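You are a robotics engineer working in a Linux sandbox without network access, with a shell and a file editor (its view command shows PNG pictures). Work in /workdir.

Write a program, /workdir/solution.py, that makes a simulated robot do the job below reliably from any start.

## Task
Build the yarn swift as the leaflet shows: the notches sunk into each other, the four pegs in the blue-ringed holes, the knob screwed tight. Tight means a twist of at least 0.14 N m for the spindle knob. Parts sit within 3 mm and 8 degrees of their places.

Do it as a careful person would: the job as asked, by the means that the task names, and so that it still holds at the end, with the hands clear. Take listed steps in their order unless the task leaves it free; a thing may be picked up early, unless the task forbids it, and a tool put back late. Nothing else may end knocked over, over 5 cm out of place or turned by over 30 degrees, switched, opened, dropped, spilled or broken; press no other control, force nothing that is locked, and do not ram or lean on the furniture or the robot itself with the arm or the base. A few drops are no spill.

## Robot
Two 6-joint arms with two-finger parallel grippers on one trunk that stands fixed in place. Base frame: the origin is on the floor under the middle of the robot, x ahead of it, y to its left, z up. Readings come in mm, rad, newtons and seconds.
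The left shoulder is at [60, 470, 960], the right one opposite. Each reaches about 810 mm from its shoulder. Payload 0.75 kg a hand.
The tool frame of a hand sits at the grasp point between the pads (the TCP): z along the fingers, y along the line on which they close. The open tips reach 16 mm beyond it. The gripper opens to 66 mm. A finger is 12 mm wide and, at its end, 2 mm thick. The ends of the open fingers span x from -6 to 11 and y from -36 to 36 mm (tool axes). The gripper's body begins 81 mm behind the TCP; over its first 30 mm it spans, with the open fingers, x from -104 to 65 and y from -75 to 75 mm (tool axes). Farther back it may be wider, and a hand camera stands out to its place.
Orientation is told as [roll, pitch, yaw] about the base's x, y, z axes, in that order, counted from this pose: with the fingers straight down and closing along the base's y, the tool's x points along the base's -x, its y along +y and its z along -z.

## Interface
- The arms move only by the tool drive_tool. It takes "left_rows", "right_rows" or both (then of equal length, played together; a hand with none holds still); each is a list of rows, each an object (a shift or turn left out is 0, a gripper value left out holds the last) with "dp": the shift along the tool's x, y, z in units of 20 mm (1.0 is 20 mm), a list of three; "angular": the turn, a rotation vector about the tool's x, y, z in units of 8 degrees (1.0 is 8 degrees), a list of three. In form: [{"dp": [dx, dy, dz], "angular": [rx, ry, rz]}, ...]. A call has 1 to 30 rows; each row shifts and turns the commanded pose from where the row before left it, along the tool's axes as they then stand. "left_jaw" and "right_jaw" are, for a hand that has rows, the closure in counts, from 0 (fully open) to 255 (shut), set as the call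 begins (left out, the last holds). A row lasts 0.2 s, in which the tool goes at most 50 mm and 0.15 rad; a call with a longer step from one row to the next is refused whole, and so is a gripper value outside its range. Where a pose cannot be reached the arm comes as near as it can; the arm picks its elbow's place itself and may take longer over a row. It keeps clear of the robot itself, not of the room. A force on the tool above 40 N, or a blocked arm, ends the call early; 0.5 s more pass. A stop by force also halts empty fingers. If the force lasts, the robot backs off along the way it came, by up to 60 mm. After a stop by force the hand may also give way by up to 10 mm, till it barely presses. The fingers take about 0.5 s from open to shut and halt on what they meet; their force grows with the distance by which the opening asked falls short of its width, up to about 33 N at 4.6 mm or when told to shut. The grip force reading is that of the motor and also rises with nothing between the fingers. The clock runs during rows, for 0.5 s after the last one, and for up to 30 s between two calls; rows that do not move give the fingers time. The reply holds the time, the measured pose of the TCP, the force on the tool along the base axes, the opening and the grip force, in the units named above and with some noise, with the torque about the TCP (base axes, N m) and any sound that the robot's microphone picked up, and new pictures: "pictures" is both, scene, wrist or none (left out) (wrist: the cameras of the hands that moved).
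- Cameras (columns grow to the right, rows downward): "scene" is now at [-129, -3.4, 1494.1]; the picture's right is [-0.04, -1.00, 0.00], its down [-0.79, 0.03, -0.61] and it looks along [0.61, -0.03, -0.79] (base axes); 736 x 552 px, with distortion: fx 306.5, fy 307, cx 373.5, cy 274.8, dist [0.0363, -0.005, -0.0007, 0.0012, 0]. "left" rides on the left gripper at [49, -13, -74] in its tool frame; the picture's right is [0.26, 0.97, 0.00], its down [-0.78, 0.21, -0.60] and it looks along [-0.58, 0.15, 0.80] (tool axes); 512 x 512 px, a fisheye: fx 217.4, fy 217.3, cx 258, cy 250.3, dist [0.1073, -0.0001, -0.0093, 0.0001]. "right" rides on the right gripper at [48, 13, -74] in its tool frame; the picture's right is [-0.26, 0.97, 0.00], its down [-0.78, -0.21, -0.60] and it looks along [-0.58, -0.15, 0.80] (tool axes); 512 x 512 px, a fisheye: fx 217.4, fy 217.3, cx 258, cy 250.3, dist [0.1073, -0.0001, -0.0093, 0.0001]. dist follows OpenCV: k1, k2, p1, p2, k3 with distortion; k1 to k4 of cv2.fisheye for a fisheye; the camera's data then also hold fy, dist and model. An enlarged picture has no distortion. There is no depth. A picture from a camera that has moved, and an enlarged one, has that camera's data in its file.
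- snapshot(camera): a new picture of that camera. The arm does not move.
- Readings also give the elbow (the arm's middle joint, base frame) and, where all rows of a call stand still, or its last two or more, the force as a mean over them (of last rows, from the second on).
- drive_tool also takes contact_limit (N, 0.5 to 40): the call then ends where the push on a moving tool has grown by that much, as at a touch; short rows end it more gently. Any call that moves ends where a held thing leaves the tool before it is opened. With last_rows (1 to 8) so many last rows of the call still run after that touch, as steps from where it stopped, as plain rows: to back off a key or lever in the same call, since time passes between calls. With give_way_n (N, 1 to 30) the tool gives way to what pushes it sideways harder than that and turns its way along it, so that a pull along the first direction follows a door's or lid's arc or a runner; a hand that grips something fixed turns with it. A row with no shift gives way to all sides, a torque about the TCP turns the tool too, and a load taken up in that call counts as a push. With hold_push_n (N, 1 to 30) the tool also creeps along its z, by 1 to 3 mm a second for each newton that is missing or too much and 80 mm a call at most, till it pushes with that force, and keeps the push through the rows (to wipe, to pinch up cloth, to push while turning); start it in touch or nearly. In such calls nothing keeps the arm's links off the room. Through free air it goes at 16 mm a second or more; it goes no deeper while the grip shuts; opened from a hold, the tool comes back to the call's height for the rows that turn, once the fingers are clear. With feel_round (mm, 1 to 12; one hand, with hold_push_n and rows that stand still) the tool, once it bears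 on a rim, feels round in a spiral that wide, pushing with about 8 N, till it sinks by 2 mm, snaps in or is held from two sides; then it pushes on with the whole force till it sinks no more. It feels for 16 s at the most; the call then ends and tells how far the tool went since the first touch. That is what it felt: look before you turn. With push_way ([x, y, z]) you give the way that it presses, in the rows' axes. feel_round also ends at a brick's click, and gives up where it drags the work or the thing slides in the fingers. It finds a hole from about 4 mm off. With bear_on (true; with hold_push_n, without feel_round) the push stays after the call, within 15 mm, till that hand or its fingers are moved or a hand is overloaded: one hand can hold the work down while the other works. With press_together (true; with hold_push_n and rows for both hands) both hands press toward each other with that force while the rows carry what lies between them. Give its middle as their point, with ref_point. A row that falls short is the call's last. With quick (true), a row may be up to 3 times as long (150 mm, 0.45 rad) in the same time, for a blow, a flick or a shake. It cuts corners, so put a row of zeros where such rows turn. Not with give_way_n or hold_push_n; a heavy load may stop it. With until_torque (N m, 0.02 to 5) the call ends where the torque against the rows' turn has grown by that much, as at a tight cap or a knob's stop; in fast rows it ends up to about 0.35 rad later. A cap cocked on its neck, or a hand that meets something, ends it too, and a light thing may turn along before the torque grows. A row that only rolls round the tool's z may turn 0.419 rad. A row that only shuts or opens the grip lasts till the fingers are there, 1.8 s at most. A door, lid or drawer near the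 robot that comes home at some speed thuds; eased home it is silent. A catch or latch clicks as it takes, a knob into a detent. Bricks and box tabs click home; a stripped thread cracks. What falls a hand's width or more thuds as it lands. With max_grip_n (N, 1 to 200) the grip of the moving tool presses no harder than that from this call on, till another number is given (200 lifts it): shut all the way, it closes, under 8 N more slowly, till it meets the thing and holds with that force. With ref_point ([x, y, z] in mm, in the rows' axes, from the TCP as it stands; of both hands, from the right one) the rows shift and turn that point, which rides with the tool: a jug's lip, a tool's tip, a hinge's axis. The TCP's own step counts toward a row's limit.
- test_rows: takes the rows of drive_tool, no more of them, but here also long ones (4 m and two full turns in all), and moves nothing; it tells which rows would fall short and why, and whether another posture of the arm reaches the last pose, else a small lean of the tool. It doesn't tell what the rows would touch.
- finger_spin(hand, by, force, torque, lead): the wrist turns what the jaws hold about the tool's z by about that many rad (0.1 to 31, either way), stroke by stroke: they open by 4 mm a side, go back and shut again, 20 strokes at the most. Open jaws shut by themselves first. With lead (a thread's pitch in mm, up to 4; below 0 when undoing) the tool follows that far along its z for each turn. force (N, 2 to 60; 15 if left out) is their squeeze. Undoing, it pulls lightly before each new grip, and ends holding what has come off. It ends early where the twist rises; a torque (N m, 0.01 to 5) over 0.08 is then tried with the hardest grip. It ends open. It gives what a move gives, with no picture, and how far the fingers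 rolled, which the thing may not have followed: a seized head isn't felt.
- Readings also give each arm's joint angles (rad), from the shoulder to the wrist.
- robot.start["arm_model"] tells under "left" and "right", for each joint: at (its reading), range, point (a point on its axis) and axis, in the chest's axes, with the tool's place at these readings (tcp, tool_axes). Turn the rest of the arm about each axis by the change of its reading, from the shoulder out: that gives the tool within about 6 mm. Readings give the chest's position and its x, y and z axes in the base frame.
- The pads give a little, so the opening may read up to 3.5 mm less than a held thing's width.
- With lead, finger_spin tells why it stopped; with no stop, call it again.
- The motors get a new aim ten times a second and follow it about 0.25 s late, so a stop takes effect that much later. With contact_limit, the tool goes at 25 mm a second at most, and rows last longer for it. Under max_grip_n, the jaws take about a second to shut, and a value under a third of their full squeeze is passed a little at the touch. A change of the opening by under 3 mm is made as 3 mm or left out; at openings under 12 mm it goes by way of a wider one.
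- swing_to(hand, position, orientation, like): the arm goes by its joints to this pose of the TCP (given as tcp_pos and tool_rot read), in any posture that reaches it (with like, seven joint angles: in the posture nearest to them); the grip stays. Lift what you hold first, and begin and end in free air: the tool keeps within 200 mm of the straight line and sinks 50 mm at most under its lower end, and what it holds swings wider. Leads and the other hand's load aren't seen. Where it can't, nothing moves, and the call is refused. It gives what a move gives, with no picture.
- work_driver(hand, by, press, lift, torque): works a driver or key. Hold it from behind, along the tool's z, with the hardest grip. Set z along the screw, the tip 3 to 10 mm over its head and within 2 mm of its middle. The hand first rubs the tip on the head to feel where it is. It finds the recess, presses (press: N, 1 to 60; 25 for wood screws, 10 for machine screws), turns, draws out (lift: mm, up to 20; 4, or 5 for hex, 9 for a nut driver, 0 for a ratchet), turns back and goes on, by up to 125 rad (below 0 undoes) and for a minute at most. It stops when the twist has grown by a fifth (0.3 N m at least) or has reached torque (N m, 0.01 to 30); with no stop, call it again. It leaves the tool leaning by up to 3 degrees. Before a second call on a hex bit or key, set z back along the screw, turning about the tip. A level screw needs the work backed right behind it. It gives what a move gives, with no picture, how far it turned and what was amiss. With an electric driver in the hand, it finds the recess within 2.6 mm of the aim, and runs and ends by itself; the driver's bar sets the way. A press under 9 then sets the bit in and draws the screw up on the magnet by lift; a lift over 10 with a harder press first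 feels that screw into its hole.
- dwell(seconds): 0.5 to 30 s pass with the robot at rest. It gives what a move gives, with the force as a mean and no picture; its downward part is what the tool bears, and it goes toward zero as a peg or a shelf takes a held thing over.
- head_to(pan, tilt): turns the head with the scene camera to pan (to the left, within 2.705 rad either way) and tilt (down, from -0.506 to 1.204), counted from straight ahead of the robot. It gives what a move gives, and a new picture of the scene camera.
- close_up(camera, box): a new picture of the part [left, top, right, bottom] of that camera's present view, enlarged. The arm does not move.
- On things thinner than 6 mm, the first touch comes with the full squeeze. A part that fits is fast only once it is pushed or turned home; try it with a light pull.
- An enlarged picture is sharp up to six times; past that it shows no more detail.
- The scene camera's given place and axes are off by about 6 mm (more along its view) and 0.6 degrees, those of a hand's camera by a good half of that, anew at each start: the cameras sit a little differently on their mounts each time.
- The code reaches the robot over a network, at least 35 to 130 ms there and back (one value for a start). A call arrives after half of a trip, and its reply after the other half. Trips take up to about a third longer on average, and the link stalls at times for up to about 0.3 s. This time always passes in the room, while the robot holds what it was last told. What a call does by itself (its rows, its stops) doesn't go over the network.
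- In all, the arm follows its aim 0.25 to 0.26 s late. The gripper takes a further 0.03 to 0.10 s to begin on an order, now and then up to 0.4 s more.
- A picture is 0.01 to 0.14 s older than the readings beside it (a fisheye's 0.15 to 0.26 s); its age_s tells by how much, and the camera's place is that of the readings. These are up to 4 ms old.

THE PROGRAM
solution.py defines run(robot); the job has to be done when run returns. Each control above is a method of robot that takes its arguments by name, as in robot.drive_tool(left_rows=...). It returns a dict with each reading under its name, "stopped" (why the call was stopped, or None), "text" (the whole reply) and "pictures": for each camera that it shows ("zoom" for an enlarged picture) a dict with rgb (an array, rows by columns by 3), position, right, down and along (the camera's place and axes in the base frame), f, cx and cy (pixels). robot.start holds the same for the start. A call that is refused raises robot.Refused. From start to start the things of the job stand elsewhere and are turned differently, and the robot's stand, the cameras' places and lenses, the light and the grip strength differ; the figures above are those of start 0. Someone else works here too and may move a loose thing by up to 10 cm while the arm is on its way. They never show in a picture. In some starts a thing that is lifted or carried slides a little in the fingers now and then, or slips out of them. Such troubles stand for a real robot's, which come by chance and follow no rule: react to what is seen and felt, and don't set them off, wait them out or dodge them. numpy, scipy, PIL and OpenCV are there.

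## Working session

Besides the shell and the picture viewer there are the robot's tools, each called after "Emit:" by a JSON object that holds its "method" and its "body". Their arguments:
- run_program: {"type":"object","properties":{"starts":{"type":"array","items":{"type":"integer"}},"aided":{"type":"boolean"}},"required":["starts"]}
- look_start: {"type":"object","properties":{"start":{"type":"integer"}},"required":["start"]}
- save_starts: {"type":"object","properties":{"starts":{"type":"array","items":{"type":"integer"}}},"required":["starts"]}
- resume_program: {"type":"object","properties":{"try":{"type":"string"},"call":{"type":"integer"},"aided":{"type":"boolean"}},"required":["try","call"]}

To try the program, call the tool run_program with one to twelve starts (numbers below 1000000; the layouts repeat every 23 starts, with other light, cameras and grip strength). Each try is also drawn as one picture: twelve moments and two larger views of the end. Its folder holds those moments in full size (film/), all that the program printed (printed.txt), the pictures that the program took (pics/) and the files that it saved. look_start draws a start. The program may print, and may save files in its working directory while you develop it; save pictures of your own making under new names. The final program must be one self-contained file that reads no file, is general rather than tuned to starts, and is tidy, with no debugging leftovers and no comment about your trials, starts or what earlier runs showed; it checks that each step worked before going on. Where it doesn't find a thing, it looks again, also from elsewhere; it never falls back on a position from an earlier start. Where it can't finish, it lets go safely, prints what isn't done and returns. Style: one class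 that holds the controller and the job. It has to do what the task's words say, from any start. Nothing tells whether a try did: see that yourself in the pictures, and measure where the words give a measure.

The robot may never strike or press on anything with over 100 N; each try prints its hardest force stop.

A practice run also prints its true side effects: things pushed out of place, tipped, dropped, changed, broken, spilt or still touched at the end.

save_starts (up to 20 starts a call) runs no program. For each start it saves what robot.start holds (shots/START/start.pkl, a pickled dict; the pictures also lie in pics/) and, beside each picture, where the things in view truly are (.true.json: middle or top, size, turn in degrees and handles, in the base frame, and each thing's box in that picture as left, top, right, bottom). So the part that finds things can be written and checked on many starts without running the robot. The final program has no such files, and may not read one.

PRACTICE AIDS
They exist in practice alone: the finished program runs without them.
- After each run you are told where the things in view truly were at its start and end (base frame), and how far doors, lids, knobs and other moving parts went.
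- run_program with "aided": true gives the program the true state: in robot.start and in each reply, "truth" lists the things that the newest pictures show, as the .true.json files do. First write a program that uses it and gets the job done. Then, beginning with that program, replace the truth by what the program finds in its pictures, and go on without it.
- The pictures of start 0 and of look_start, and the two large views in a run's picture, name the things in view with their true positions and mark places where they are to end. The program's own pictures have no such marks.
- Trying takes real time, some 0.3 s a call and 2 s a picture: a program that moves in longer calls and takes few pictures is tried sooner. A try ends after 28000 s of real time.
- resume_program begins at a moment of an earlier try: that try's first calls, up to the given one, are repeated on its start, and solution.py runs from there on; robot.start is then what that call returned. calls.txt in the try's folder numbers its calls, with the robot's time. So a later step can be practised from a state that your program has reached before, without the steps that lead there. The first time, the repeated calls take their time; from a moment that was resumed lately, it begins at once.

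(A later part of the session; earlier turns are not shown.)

Emit:
{"method": "run_program", "body": {"starts": [1]}}

```text
start 1: the program crashed; ended at 106 s after 43 calls; force stops 0; side effects: none; picture: runs/014_start1/film.png
truly, at the start (base frame, mm): long swift foot middle [437.0, -93.0, 785.0], turned -14.0 degrees; short swift foot middle [452.0, 125.0, 750.0], turned -19.0 degrees; tall spacer middle [605.0, -222.0, 755.0], turned -146.0 degrees; lower swift arm middle [490.0, 446.0, 749.0], turned 125.0 degrees; upper swift arm middle [506.0, 270.0, 749.0], turned 1.0 degrees; nylon washer middle [367.0, -406.0, 745.0], turned 141.0 degrees; skein peg middle [601.0, -315.0, 802.0], turned -96.0 degrees; skein peg middle [597.0, -358.0, 802.0], turned -96.0 degrees; skein peg middle [593.0, -401.0, 802.0], turned -96.0 degrees; skein peg middle [588.0, -444.0, 802.0], turned -96.0 degrees; yarn guide post middle [584.0, -486.0, 810.0], turned -96.0 degrees; spindle knob middle [451.0, -378.0, 751.0], turned 118.0 degrees; peg block middle [593.0, -401.0, 752.0], turned -96.0 degrees
truly, at the end (base frame, mm): long swift foot middle [434.0, -95.0, 785.0], turned -16.0 degrees; short swift foot middle [452.0, 125.0, 750.0], turned -19.0 degrees; tall spacer middle [605.0, -222.0, 755.0], turned -146.0 degrees; lower swift arm middle [490.0, 446.0, 749.0], turned 125.0 degrees; upper swift arm middle [506.0, 270.0, 749.0], turned 1.0 degrees; nylon washer middle [367.0, -406.0, 745.0], turned 141.0 degrees; skein peg middle [601.0, -315.0, 802.0], turned -96.0 degrees; skein peg middle [597.0, -358.0, 802.0], turned -96.0 degrees; skein peg middle [593.0, -401.0, 802.0], turned -96.0 degrees; spindle knob middle [451.0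, -378.0, 751.0], turned 118.0 degrees; peg block middle [593.0, -401.0, 752.0], turned -96.0 degrees; swift leaflet middle [783.0, -170.0, 873.0], turned -101.0 degrees
Traceback (most recent call last):
  File "solution.py", line 1368, in run
    b.lay_long_foot()
    ~~~~~~~~~~~~~~~^^
  File "solution.py", line 1244, in lay_long_foot
    self.carry_to(foot, plan, site)
    ~~~~~~~~~~~~~^^^^^^^^^^^^^^^^^^
  File "solution.py", line 1221, in carry_to
    self.travel(arm, moved(spot, 22 * UP) @ inverse(part.pose))
    ~~~~~~~~~~~^^^^^^^^^^^^^^^^^^^^^^^^^^^^^^^^^^^^^^^^^^^^^^^^
  File "solution.py", line 1332, in travel
    super().travel(arm,goal,gap); s.state(arm,'travel',goal)
    ~~~~~~~~~~~~~~^^^^^^^^^^^^^^
  File "solution.py", line 901, in travel
    raise Setback(f'the {arm.side} hand was stopped on its way')
<run_path>.Setback: the right hand was stopped on its way
```

```bash
cd /workdir; ls; ls runs/014_start1; cat runs/014_start1/out.txt | tail -60; wc -l src/*.py dev/*.py
```

```text
dev
pics
runs
shots
solution.py
src
start0
calls.txt
film
film.png
lag.pkl
o013.jpg
o015.jpg
o017.jpg
o019.jpg
o023.jpg
o025.jpg
o027.jpg
o029.jpg
o033.jpg
o038.jpg
o042.jpg
out.txt
pics
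printed.txt
solution.py
[4] travel [-0.3 -1.9 -3.2 -0.2 0.2 -0.3] F [1 1 1] gap 66.1
[6] travel [-1.6 1.4 -2.4 0.3 0.3 0.0] F [2 -2 1] gap 66.1
[10] survey 6.564500291
[12] travel [-2.3 0.0 -8.6 0.4 1.3 0.1] F [-4 1 -1] gap 66.1
[13] look left hand [0.0 2.6 -0.4 2.3 0.5 -2.1] {'long foot': 1.0, 'short foot': 0.99, 'lower arm': 0.94, 'upper arm': 0.95}
[14] travel [-1.3 2.5 -5.3 0.8 0.5 -0.0] F [-2 4 -1] gap 66.1
[15] look left hand [-0.2 1.1 -0.8 0.1 0.2 0.0] {'long foot': 1.0, 'short foot': 0.81, 'spacer': 0.8, 'upper arm': 0.97, 'washer': 0.6, 'knob': 1.0, 'block': 0.93, 'post': 1.0, 'peg 1': 0.11, 'peg 2': 0.35, 'peg 3': 0.75, 'peg 4': 0.91}
[16] travel [1.5 0.6 0.1 0.1 0.2 -0.1] F [4 -2 -0] gap 66.1
[17] look left hand [0.4 -0.1 0.2 0.0 0.1 -0.0] {'long foot': 1.0, 'short foot': 1.0, 'spacer': 0.94, 'lower arm': 0.95, 'upper arm': 0.98, 'block': 1.0, 'peg 2': 0.2, 'peg 3': 0.2, 'peg 4': 0.2}
[18] travel [0.8 0.5 1.2 0.0 -0.3 0.1] F [4 -1 0] gap 66.1
[19] look left hand [-0.1 -0.0 -0.1 0.1 -0.0 0.0] {'lower arm': 0.91, 'upper arm': 0.99}
[20] travel [-0.5 0.7 3.4 0.7 -0.4 0.0] F [1 2 0] gap 66.1
[22] travel [-3.8 1.8 -7.9 -0.2 1.0 -0.1] F [-2 -1 0] gap 66.1
[23] look right hand [-1.9 0.5 -0.4 2.2 -1.5 -2.4] {'long foot': 1.0, 'short foot': 0.3, 'spacer': 1.0, 'washer': 0.97, 'knob': 1.0, 'block': 0.97, 'post': 1.0, 'peg 2': 0.95, 'peg 3': 0.92, 'peg 4': 0.75, 'finger': 1.0}
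[24] travel [0.2 -0.8 -5.5 -0.7 0.6 0.0] F [-0 -0 0] gap 66.1
[25] look right hand [-0.6 0.1 -1.2 0.1 0.2 0.1] {'long foot': 1.0, 'short foot': 1.0, 'spacer': 1.0, 'lower arm': 0.65, 'upper arm': 0.86, 'block': 0.8, 'finger': 1.0}
[26] travel [2.9 -2.6 -0.4 -0.1 -0.1 -0.5] F [3 2 -1] gap 66.1
[27] look right hand [0.8 0.2 -0.4 -0.1 -0.1 -0.1] {'long foot': 1.0, 'short foot': 1.0, 'spacer': 1.0, 'lower arm': 0.77, 'upper arm': 0.74, 'knob': 1.0, 'block': 0.95, 'post': 1.0, 'peg 1': 0.92, 'peg 2': 0.95, 'peg 3': 0.92, 'peg 4': 0.83, 'finger': 1.0}
[28] travel [0.3 1.4 1.8 0.1 -0.4 0.4] F [4 1 0] gap 66.1
[29] look right hand [-0.7 0.6 -0.3 -0.1 -0.1 0.0] {'washer': 1.0, 'knob': 1.0, 'block': 1.0, 'peg 1': 0.93, 'peg 2': 0.92, 'peg 3': 0.85, 'peg 4': 0.76, 'finger': 1.0}
[30] travel [-1.9 1.1 4.0 -0.2 -0.3 -0.1] F [2 -2 1] gap 66.1
[30] SITE [368.0 -10.0 740.0 -0.0 -0.0 -90.0] from [399.3 -82.1 740.0 0.0 0.0 -14.7] 0.4
[30] TAKE long foot right at [34 0 11] z [0.00 0.00 -1.00] cpu 9
[32] travel [-4.0 0.3 -9.2 -0.2 0.6 0.3] F [-4 -4 0] gap 60.0
[33] look right hand [0.3 0.1 0.3 -0.0 0.2 0.0] | long foot 0.97 [-3.2 -1.1 -0.0 -0.0 0.0 0.2] 
[34]   move [1.3 -1.0 -2.2 -0.0 -0.1 -0.2] F [1 1 2] gap 60.0
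[35]   move [-0.7 -2.7 -2.2 -0.6 0.5 -0.2] F [-1 -2 -1] gap 60.0
[36]   move [0.1 -0.8 -2.1 -0.1 0.2 0.2] F [2 2 -1] gap 60.0
[37]   move [0.3 -0.7 -2.1 -0.1 0.2 0.2] F [4 4 -2] gap 60.0
[38] look right hand [-0.1 -0.1 0.2 0.1 0.0 -0.0] | long foot 0.97 [-1.1 -0.1 0.0 0.0 -0.0 -0.0] 
[39]   move [0.7 0.1 0.1 -0.1 -0.3 -0.2] F [1 1 0] gap 60.0
[40]   gap  F [1 1 1] gap 35.4
[41]   move [-0.7 -0.8 -4.9 -0.4 0.4 -0.1] F [2 1 -4] gap 35.4
[42] look right hand [0.0 0.1 0.0 -0.0 -0.0 -0.0] | long foot 0.95 [0.7 0.3 0.2 0.6 -0.4 0.0] 
[43]   ! drive_tool stopped in row 5 (right hand): the held thing left the tool; the commanded pose is now the measured one ["right joints allow a turn about the tool's z of: [4.887, -1.047]", 'stopped in row 5 (right hand): the held thing left the tool; the commanded pose is now the measured one']
  456 src/a_head.py
  112 src/b_arm.py
   66 src/c_find.py
  142 src/d_plan.py
  511 src/e_job.py
   52 dev/base.py
   10 dev/col.py
   61 dev/exp.py
   23 dev/exp_survey.py
   26 dev/lay.py
    9 dev/mont.py
   25 dev/rect.py
   32 dev/t1.py
   45 dev/t10.py
   31 dev/t11.py
   18 dev/t12.py
   11 dev/t13.py
   26 dev/t2.py
   11 dev/t3.py
    7 dev/t4.py
   13 dev/t5.py
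   20 dev/t6.py
   31 dev/t7.py
   10 dev/t8.py
    8 dev/t9.py
   30 dev/viz.py
   19 dev/x1.py
   25 dev/x2.py
 1830 total
```

```bash
cd /workdir; cat src/a_head.py
```

```text
"""Builds the yarn swift of the leaflet with two soft arms and three cameras.

Lengths are in mm, angles in rad, poses are 4 x 4 matrices.
"""
import itertools
from types import SimpleNamespace

import cv2
import numpy as np
from scipy.linalg import block_diag
from scipy.spatial.transform import Rotation

DEG = np.pi / 180
UP = np.array([0.0, 0.0, 1.0])
TOOL_DOWN = np.diag([-1.0, 1.0, -1.0])
JOINTS = [0, 1, 3, 4, 5, 6]
SIDES = {'left': 1, 'right': -1}
TABLE = 740.0

# Look of each material against the table: log red/green, log blue/green, log green.
LOOKS = {
    'table': (0.0, 0.0, 0.0), 'walnut': (0.54, -0.07, -0.35), 'beech': (0.35, -0.12, 0.48),
    'cherry': (0.77, -0.24, -0.05), 'blue': (0.1, 0.55, -0.1), 'nylon': (0.24, 0.16, 0.65),
    'black': (0.24, 0.12, -0.88), 'red': (1.52, -0.03, -1.03), 'peg': (0.41, -0.23, 0.23),
    'block': (0.59, -0.31, -0.14), 'hole': (0.55, -0.2, -1.25), 'steel': (0.24, 0.16, 0.55),
    'finger': (0.26, 0.16, -1.1), 'unknown': (0.0, 0.0, 0.0),
}
MATERIAL = {name: number for number, name in enumerate(LOOKS)}
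LOOK = np.array(list(LOOKS.values()))


# ---------------------------------------------------------------- rigid motions

def rigid(shift=(0, 0, 0), turn=(0, 0, 0)):
    pose = np.eye(4)
    pose[:3, :3] = cv2.Rodrigues(np.array(turn, float))[0]
    pose[:3, 3] = shift
    return pose


def flat(x, y, z, yaw=0.0):
    return rigid((x, y, z), (0, 0, yaw))


def inverse(pose):
    result = np.eye(4)
    result[:3, :3] = pose[:3, :3].T
    result[:3, 3] = -pose[:3, :3].T @ pose[:3, 3]
    return result


def carry(pose, points):
    return np.asarray(points, float) @ pose[:3, :3].T + pose[:3, 3]


def turn_of(matrix):
    return Rotation.from_matrix(matrix[:3, :3]).as_rotvec()


def twist_of(pose):
    return np.r_[pose[:3, 3], turn_of(pose)]


def yaw_of(pose):
    return np.arctan2(pose[1, 0], pose[0, 0])


def wrap(angle, period=2 * np.pi):
    return (angle + period / 2) % period - period / 2


def unit(vectors):
    return vectors / (np.linalg.norm(vectors, axis=-1, keepdims=True) + 1e-12)


def moved(pose, shift):
    return rigid(shift) @ pose


def tool_pose(position, heading, lean=0.0):
    """A tool whose camera is on the side opposite to heading; its fingers lean toward heading."""
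    pose = flat(*position, heading) @ rigid(turn=(0, -lean, 0))
    pose[:3, :3] = pose[:3, :3] @ TOOL_DOWN
    return pose


# ---------------------------------------------------------------- shapes

def line_samples(start, end, spacing=1.0):
    count = max(1, int(np.linalg.norm(end - start) / spacing))
    points = start + np.outer((np.arange(count) + 0.5) / count, end - start)
    return np.hstack([points, np.tile((end - start) / count, (count, 1))])


def circle_samples(centre, radius, first=(1, 0, 0), second=(0, 1, 0)):
    count = max(24, int(8 * radius))
    angles = np.arange(count)[:, None] * 2 * np.pi / count
    out = np.cos(angles) * first + np.sin(angles) * second
    along = np.cos(angles) * second - np.sin(angles) * first
    return np.hstack([centre + radius * out, along * radius * 2 * np.pi / count])


def wedge(material, low, high):
    """A convex solid between two level rectangles, each (x0, x1, y0, y1, z)."""
    rings = [np.array([[x0, y0, z], [x1, y0, z], [x1, y1, z], [x0, y1, z]], float)
             for x0, x1, y0, y1, z in (low, high)]
    planes = [[0, 0, -1, -low[4]], [0, 0, 1, high[4]]]
    edges = []
    for k in range(4):
        a, b, c, d = rings[0][k], rings[0][(k + 1) % 4], rings[1][k], rings[1][(k + 1) % 4]
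        normal = unit(np.cross(b - a, c - a))
        planes.append([*normal, normal @ a])
        edges += [line_samples(a, b), line_samples(c, d), line_samples(a, c)]
    return SimpleNamespace(kind='wedge', material=MATERIAL[material], planes=np.array(planes, float),
                           edges=np.vstack(edges), corners=np.vstack(rings))


def box(material, x0, x1, y0, y1, z0, z1):
    return wedge(material, (x0, x1, y0, y1, z0), (x0, x1, y0, y1, z1))


def rod(material, radius, z0, z1):
    edges = np.vstack([circle_samples((0, 0, z), radius) for z in (z0, z1)])
    return SimpleNamespace(kind='rod', material=MATERIAL[material], radius=radius, z0=z0, z1=z1,
                           planes=np.array([[0, 0, -1, -z0], [0, 0, 1, z1]], float), edges=edges,
                           corners=np.array([[-radius, -radius, z0], [radius, radius, z1]]))


def ball(material, radius, z):
    return SimpleNamespace(kind='ball', material=MATERIAL[material], radius=radius,
                           centre=np.array([0.0, 0.0, z]), planes=np.zeros((0, 4)), edges=np.zeros((0, 6)),
                           corners=np.array([[-radius, -radius, z - radius], [radius, radius, z + radius]]))


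def notched_bar(material, x0, x1, width, height, notch_up):
    half, gap = width / 2, width / 2 + 0.5
    whole, cut = ((0, height / 2), (height / 2, height))[::1 if notch_up else -1]
    return [box(material, x0, x1, -half, half, *whole), box(material, x0, -gap, -half, half, *cut),
            box(material, gap, x1, -half, half, *cut)]


def frame(name, solids=(), discs=(), parent=None):
    """A node of the world model. A disc is (material, x, z, radius), painted on a top face."""
    edges = [solid.edges for solid in solids] + [circle_samples((x, 0, z), r) for _, x, z, r in discs]
    corners = np.vstack([solid.corners for solid in solids] or [np.zeros((1, 3))])
    return SimpleNamespace(name=name, solids=solids, discs=discs, parent=parent, pose=np.eye(4),
                           edges=np.vstack(edges or [np.zeros((0, 6))]),
                           low=corners.min(0), high=corners.max(0))


def lineage(node):
    return [] if node is None else [node] + lineage(node.parent)


def world(node):
    return np.eye(4) if node is None else world(node.parent) @ node.pose


def attach(node, parent):
    node.pose, node.parent = inverse(world(parent)) @ world(node), parent


RING_RADIUS = 110.0
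POST_RADIUS = 182.0
SPINDLE_TOP = 90.0
BLOCK_PITCH = 43.0


def kit():
    """The parts, each with its origin in the middle of its underside, on its own axis."""
    def arm_discs(material, middle):
        discs = [('hole', 0, middle, 4.4)]
        for side in (1, -1):
            discs += [('blue', side * RING_RADIUS, 18, 10.3), (material, side * RING_RADIUS, 18, 5.9)]
            discs += [('hole', side * x, 18, 4.8) for x in (75, RING_RADIUS, 145)]
        return discs

    spindle = [rod('unknown', 4, 10, 78), rod('unknown', 3.2, 78, SPINDLE_TOP)]
    parts = [
        frame('long foot', notched_bar('walnut', -120, 200, 36, 20, True) + spindle,
              [('hole', POST_RADIUS, 20, 4.8)]),
        frame('short foot', notched_bar('walnut', -120, 120, 36, 20, False), [('hole', 0, 20, 4.4)]),
        frame('spacer', [rod('walnut', 17, 1, 29), rod('walnut', 16, 0, 30)], [('hole', 0, 30, 5.3)]),
        frame('lower arm', notched_bar('beech', -160, 160, 30, 18, True), arm_discs('beech', 9)),
        frame('upper arm', notched_bar('cherry', -160, 160, 30, 18, False), arm_discs('cherry', 18)),
        frame('washer', [rod('nylon', 16, 0, 10)], [('hole', 0, 10, 4.4)]),
        frame('knob', [rod('black', 15.3, 0, 14), rod('black', 14.5, 14, 19.5)]),
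        frame('block', [box('block', -105, 105, -30, 30, 0, 24)]),
        frame('post', [rod('red', 4.4, 0, 16), rod('red', 7, 16, 104), ball('unknown', 10, 114)]),
    ]
    parts += [frame(f'peg {k}', [rod('peg', 4.4, 0, 16), rod('peg', 7, 16, 96), ball('peg', 8.5, 100.5)])
              for k in range(1, 5)]
    return {part.name: part for part in parts}


def finger(side, hand):
    """One finger in tool axes, with its inner face at y = 0."""
    def level(x0, x1, inner, outer, z):
        return (x0, x1, *sorted((side * inner, side * outer)), z)

    middle = level(-12.7, 13.6, 2.9, 15.3, -14)
    return frame('finger', [wedge('finger', middle, level(-2.3, 8.1, 0.1, 0.4, 16.2)),
                            wedge('unknown', level(-36, 26, 6, 42, -81), middle),
                            wedge('unknown', level(5, 24, 10, 36, -81), level(5, 23, 10, 35, -38))], parent=hand)


# ---------------------------------------------------------------- rays and pictures

def enter_solid(solid, origin, rays):
    """How far along each ray the solid begins (inf on a miss)."""
    near, far = np.zeros(len(rays)), np.full(len(rays), np.inf)
    if len(solid.planes):
        slope = rays @ solid.planes[:, :3].T
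        slope[np.abs(slope) < 1e-9] = 1e-9
        cut = (solid.planes[:, 3] - solid.planes[:, :3] @ origin) / slope
        near = np.maximum(near, np.where(slope < 0, cut, 0).max(1))
        far = np.where(slope > 0, cut, np.inf).min(1)
    if solid.kind != 'wedge':
        start, way = (origin[:2], rays[:, :2]) if solid.kind == 'rod' else (origin - solid.centre, rays)
        a, b = (way ** 2).sum(1) + 1e-12, way @ start
        square = b * b - a * (start @ start - solid.radius ** 2)
        root = np.sqrt(np.maximum(square, 0))
        near = np.where(square > 0, np.maximum(near, (-b - root) / a), np.inf)
        far = np.minimum(far, (root - b) / a)
    return np.where((near < far) & (near > 0), near, np.inf)


def trace(bodies, origin, rays):
    """Distance, material and body number of the first thing on each ray; -1 is the table."""
    depth = np.where(rays[:, 2] < -0.05, (TABLE - 0.5 - origin[2]) / np.minimum(rays[:, 2], -0.05), 1e5)
    material = np.where(depth < 1e5, MATERIAL['table'], MATERIAL['unknown'])
    owner = np.full(len(rays), -1)
    depth = depth + 1e5
    for number, body in enumerate(bodies):
        back = inverse(world(body))
        start, ways = carry(back, origin), rays @ back[:3, :3].T + 1e-12
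        a, b = (body.low - start) / ways, (body.high - start) / ways
        rows = np.flatnonzero(np.minimum(a, b).max(1) <= np.maximum(a, b).min(1))
        if not len(rows):
            continue
        for solid in body.solids:
            near = enter_solid(solid, start, ways[rows])
            first = near < depth[rows]
            depth[rows[first]], material[rows[first]], owner[rows[first]] = near[first], solid.material, number
        rows = rows[owner[rows] == number]
        hits = start + ways[rows] * depth[rows, None]
        for paint, x, z, radius in body.discs:
            inside = (np.abs(hits[:, 2] - z) < 0.01) & (np.hypot(hits[:, 0] - x, hits[:, 1]) < radius)
            material[rows[inside]] = MATERIAL[paint]
    return depth, material, owner


def outline_samples(body, eye):
    """Points and steps along every line that can bound the body, seen from eye (body axes)."""
    samples = [body.edges]
    for solid in body.solids:
        if solid.kind == 'rod' and np.hypot(*eye[:2]) > solid.radius:
            spread = np.arccos(solid.radius / np.hypot(*eye[:2]))
            for angle in np.arctan2(eye[1], eye[0]) + np.array([spread, -spread]):
                foot = solid.radius * np.array([np.cos(angle), np.sin(angle), 0])
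                samples.append(line_samples(foot + solid.z0 * UP, foot + solid.z1 * UP))
        elif solid.kind == 'ball':
            way = eye - solid.centre
            share = min(0.9, solid.radius ** 2 / (way @ way))
            first = unit(np.cross(way, (1, 0.01, 0.02)))
            samples.append(circle_samples(solid.centre + share * way, solid.radius * np.sqrt(1 - share),
                                          first, np.cross(unit(way), first)))
    return np.vstack(samples)


def project(picture, points):
    """Pixels of points given in the camera's axes, and whether they are in the picture."""
    x, y, z = points[..., 0], points[..., 1], points[..., 2]
    if picture.get('model') == 'fisheye':
        off = np.hypot(x, y) + 1e-9
        angle = np.arctan2(off, z)
        scale = angle * np.polyval(np.r_[picture['dist'][::-1], 1], angle ** 2) / off
        u, v, seen = x * scale, y * scale, angle < 62 * DEG
    else:
        seen = z > 1
        u, v = x / np.maximum(z, 1), y / np.maximum(z, 1)
        if picture.get('model') == 'radial':
            k1, k2, p1, p2, k3 = picture['dist']
            square = np.minimum(u * u + v * v, 4)
            scale = 1 + square * (k1 + square * (k2 + square * k3))
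            u, v = (u * scale + 2 * p1 * u * v + p2 * (square + 2 * u * u),
                    v * scale + p1 * (square + 2 * v * v) + 2 * p2 * u * v)
    u, v = picture['f'] * u + picture['cx'], picture.get('fy', picture['f']) * v + picture['cy']
    height, width = picture['rgb'].shape[:2]
    return np.stack([u, v], -1), seen & (u > 3) & (u < width - 4) & (v > 3) & (v < height - 4)


def given_pose(picture):
    pose = np.eye(4)
    axes = np.array([picture['right'], picture['down'], picture['along']], float).T
    pose[:3, :3], pose[:3, 3] = Rotation.from_matrix(axes).as_matrix(), picture['position']
    return pose


def sample(image, pixels):
    grid = np.asarray(pixels, np.float32).reshape(-1, 2)
    padded = np.resize(grid, ((len(grid) // 1024 + 1) * 1024, 2)).reshape(-1, 1024, 2)
    values = cv2.remap(image, padded, None, cv2.INTER_LINEAR, borderMode=cv2.BORDER_REPLICATE)
    return values.reshape(padded.size // 2, -1)[:len(grid)].reshape(*np.shape(pixels)[:-1], *image.shape[2:])


def table_colour(rgb):
    pixels = rgb[::3, ::3].reshape(-1, 3).astype(float)
    green = (pixels[:, 1] > 1.1 * pixels[:, 0] + 4) & (pixels[:, 1] > 1.02 * pixels[:, 2])
    return np.median(pixels[green], 0) if green.mean() > 0.02 else np.array([85.0, 120.0, 100.0])


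def looks_of(balanced):
    logs = np.log(balanced + 0.08) - np.log(1.08)
    return np.stack([logs[..., 0] - logs[..., 1], logs[..., 2] - logs[..., 1], logs[..., 1]], -1)


def develop(picture, camera):
    """Ties a picture to its camera's node and balances its colours on the table."""
    balanced = (picture['rgb'] / table_colour(picture['rgb'])).astype(np.float32)
    return dict(picture, camera=camera, balanced=balanced)


def expected_edges(picture, bodies, spacing=4.0):
    """The borders between materials that the model expects in a picture."""
    eye_pose = world(picture['camera'])
    eye, back = eye_pose[:3, 3], inverse(eye_pose)
    found = []
    for number, body in enumerate(bodies):
        pose = world(body)
        local = outline_samples(body, carry(inverse(pose), eye))
        points, steps = carry(pose, local[:, :3]), local[:, 3:] @ pose[:3, :3].T
        pixels, seen = project(picture, carry(back, points))
        length = np.linalg.norm(project(picture, carry(back, points + steps))[0] - pixels, axis=1)
        keep = seen & (np.diff(np.cumsum(length * seen) // spacing, prepend=0) > 0)
        found.append(np.column_stack([local[keep, :3], points[keep], steps[keep], np.full(keep.sum(), number)]))
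    found = np.vstack(found)
    points, owner = found[:, 3:6], found[:, 9].astype(int)
    distance = np.linalg.norm(points - eye, axis=1)
    across = unit(np.cross(found[:, 6:9], points - eye)) * 0.05
    rays = unit(np.vstack([points - across, points + across]) - eye)
    depth, material, hit = (v.reshape(2, -1) for v in trace(bodies, eye, rays))
    keep = (material[0] != material[1]) & (material != MATERIAL['unknown']).all(0)
    keep &= ((hit == owner) & (np.abs(depth - distance) < 1.5)).any(0) & (depth > distance - 1.5).all(0)
    pixels = project(picture, carry(back, points[keep]))[0]
    along = unit(project(picture, carry(back, (points + 0.1 * found[:, 6:9])[keep]))[0] - pixels)
    normal = along[:, ::-1] * (1, -1)
    beside = project(picture, carry(back, (points + across)[keep]))[0] - pixels
    normal *= np.sign((normal * beside).sum(1))[:, None]
    before, after = material[:, keep]
    contrast = LOOK[after] - LOOK[before]
    weighted = contrast * (1, 0.7, 0.2)
    size = (weighted * contrast).sum(1)
    probe = weighted / np.maximum(size, 1e-6)[:, None]
    for shaded, sign in ((after, -1), (before, 1)):
        probe[shaded == MATERIAL['hole']] = (0, 0, sign)
    useful = size > 0.03
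    return SimpleNamespace(local=found[keep, :3][useful], owner=owner[keep][useful], pixels=pixels[useful],
                           normal=normal[useful], probe=probe[useful], before=before[useful], after=after[useful])


def measure_edges(picture, edges, reach):
    """For each expected border: how far along its normal it lies in the picture, and how clear it is."""
    steps = np.arange(-reach - 3, reach + 3.1, 0.5)
    along = edges.normal[:, None, ::-1] * (1, -1)
    line = edges.pixels[:, None] + steps[:, None] * edges.normal[:, None]
    colour = sum(sample(picture['balanced'], line + k * along) for k in (-1, 0, 1)) / 3
    look = (looks_of(colour) * edges.probe[:, None]).sum(2)
    rise = (look[:, 9:-3] - look[:, 3:-9])
    best = (rise * np.exp(-0.5 * (steps[6:-6] / (1.2 * reach)) ** 2)).argmax(1)
    rows = np.arange(len(best))[:, None]
    window = colour[rows, best[:, None] + np.arange(13)]
    change = window[:, 10] - window[:, 2]
    share = (window * change[:, None]).sum(2)
    slope = np.maximum(np.diff(share, axis=1)[:, 2:10], 0) ** 2 + 1e-12
    fine = (slope * np.arange(-1.75, 1.8, 0.5)).sum(1) / slope.sum(1)
    return steps[6 + best] + fine, rise[rows[:, 0], best]


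def placed(edges, bodies):
    poses = np.array([world(body) for body in bodies])[edges.owner]
    return np.einsum('nij,nj->ni', poses[:, :3, :3], edges.local) + poses[:, :3, 3]


def fit(pictures, bodies, free, reaches=(8, 4, 2), priors=None):
    """Moves the nodes in free, [(node, covariance in its own axes)], till the model matches the pictures.

    Returns per body how many borders were expected and how many were found where they belong,
    and the covariance of the nodes' poses."""
    root = block_diag(*(np.linalg.cholesky(doubt + 1e-14 * np.eye(6)) for _, doubt in free))
    priors = priors or [node.pose.copy() for node, _ in free]
    for reach in reaches:
        views = []
        for picture in pictures:
            edges = expected_edges(picture, bodies)
            offset, clarity = measure_edges(picture, edges, reach)
            views.append((picture, edges, offset, clarity > 0.2))
        for scale in (reach, reach / 2, max(reach / 4, 0.6), max(reach / 4, 0.6)):
            matrix = np.eye(len(root))
            vector = -np.linalg.solve(root, np.concatenate([twist_of(inverse(prior) @ node.pose)
                                                            for prior, (node, _) in zip(priors, free)]))
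            counts = np.zeros((len(bodies), 2))
            for picture, edges, offset, clear in views:
                points, back = placed(edges, bodies), inverse(world(picture['camera']))
                shifted = points + np.vstack([np.zeros(3), 0.01 * np.eye(3)])[:, None]
                across = ((project(picture, carry(back, shifted))[0] - edges.pixels) * edges.normal).sum(2)
                miss, gradient = offset - across[0], (across[1:] - across[0]).T / 0.01
                columns = []
                for node, _ in free:
                    follows = np.array([any(node is n for n in lineage(body)) for body in bodies], float)
                    follows -= any(node is n for n in lineage(picture['camera']))
                    pose = world(node)
                    turned = gradient @ pose[:3, :3] * follows[edges.owner, None]
                    columns += [turned, np.cross(carry(inverse(pose), points), turned)]
                jacobian = np.hstack(columns) @ root
                weight = clear / (1 + (miss / scale) ** 2) ** 2 / scale ** 2 * 0.36
                matrix += jacobian.T @ (jacobian * weight[:, None])
                vector += jacobian.T @ (weight * miss)
                np.add.at(counts, edges.owner, np.column_stack([np.ones(len(miss)), clear & (np.abs(miss) < 1.3)]))
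            step = root @ np.linalg.solve(matrix, vector)
            for (node, _), change in zip(free, step.reshape(-1, 6)):
                node.pose = node.pose @ rigid(change[:3], change[3:])
    tally = {body.name: count for body, count in zip(bodies, counts)}
    return tally, root @ np.linalg.solve(matrix, root.T)


def search(picture, bodies, node, poses, width=3.0):
    """Gives the node that pose, of those offered, under which the picture's borders match best."""
    edges = expected_edges(picture, bodies, 7.0)
    points, start = placed(edges, bodies), world(node)
    is_camera = any(node is n for n in lineage(picture['camera']))
    follows = np.array([any(node is n for n in lineage(body)) != is_camera for body in bodies])[edges.owner]
    if not follows.any():
        return 0.0
    points, normal, probe = points[follows], edges.normal[follows] * width, edges.probe[follows]
    changes = world(node.parent) @ np.array(poses) @ inverse(start)
    changes = inverse(world(picture['camera'])) @ (np.linalg.inv(changes) if is_camera else changes)
    look = cv2.GaussianBlur(looks_of(picture['balanced']).astype(np.float32), (0, 0), width / 2)
    scores = []
    for batch in np.array_split(changes, len(changes) * len(points) // 200000 + 1):
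        pixels, seen = project(picture, np.einsum('kij,nj->kni', batch[:, :3, :3], points) + batch[:, None, :3, 3])
        rise = ((sample(look, pixels + normal) - sample(look, pixels - normal)) * probe).sum(2)
        scores.append((np.clip(rise, -0.6, 0.6) * seen).mean(1))
    scores = np.concatenate(scores)
    node.pose = np.array(poses[scores.argmax()])
    return scores.max() / 0.6


def doubt_of(across, height, tilt, yaw):
    return np.diag(np.array([across, across, height, tilt, tilt, yaw], float) ** 2)


def spread(pose, *ranges):
    """Poses around this one, on a grid of (reach, step) for each of its own six coordinates."""
    axes = [np.arange(-round(r[0] / r[1]), round(r[0] / r[1]) + 1) * r[1] if r else [0] for r in ranges]
    return [pose @ rigid(change[:3], change[3:]) for change in itertools.product(*axes)]
```

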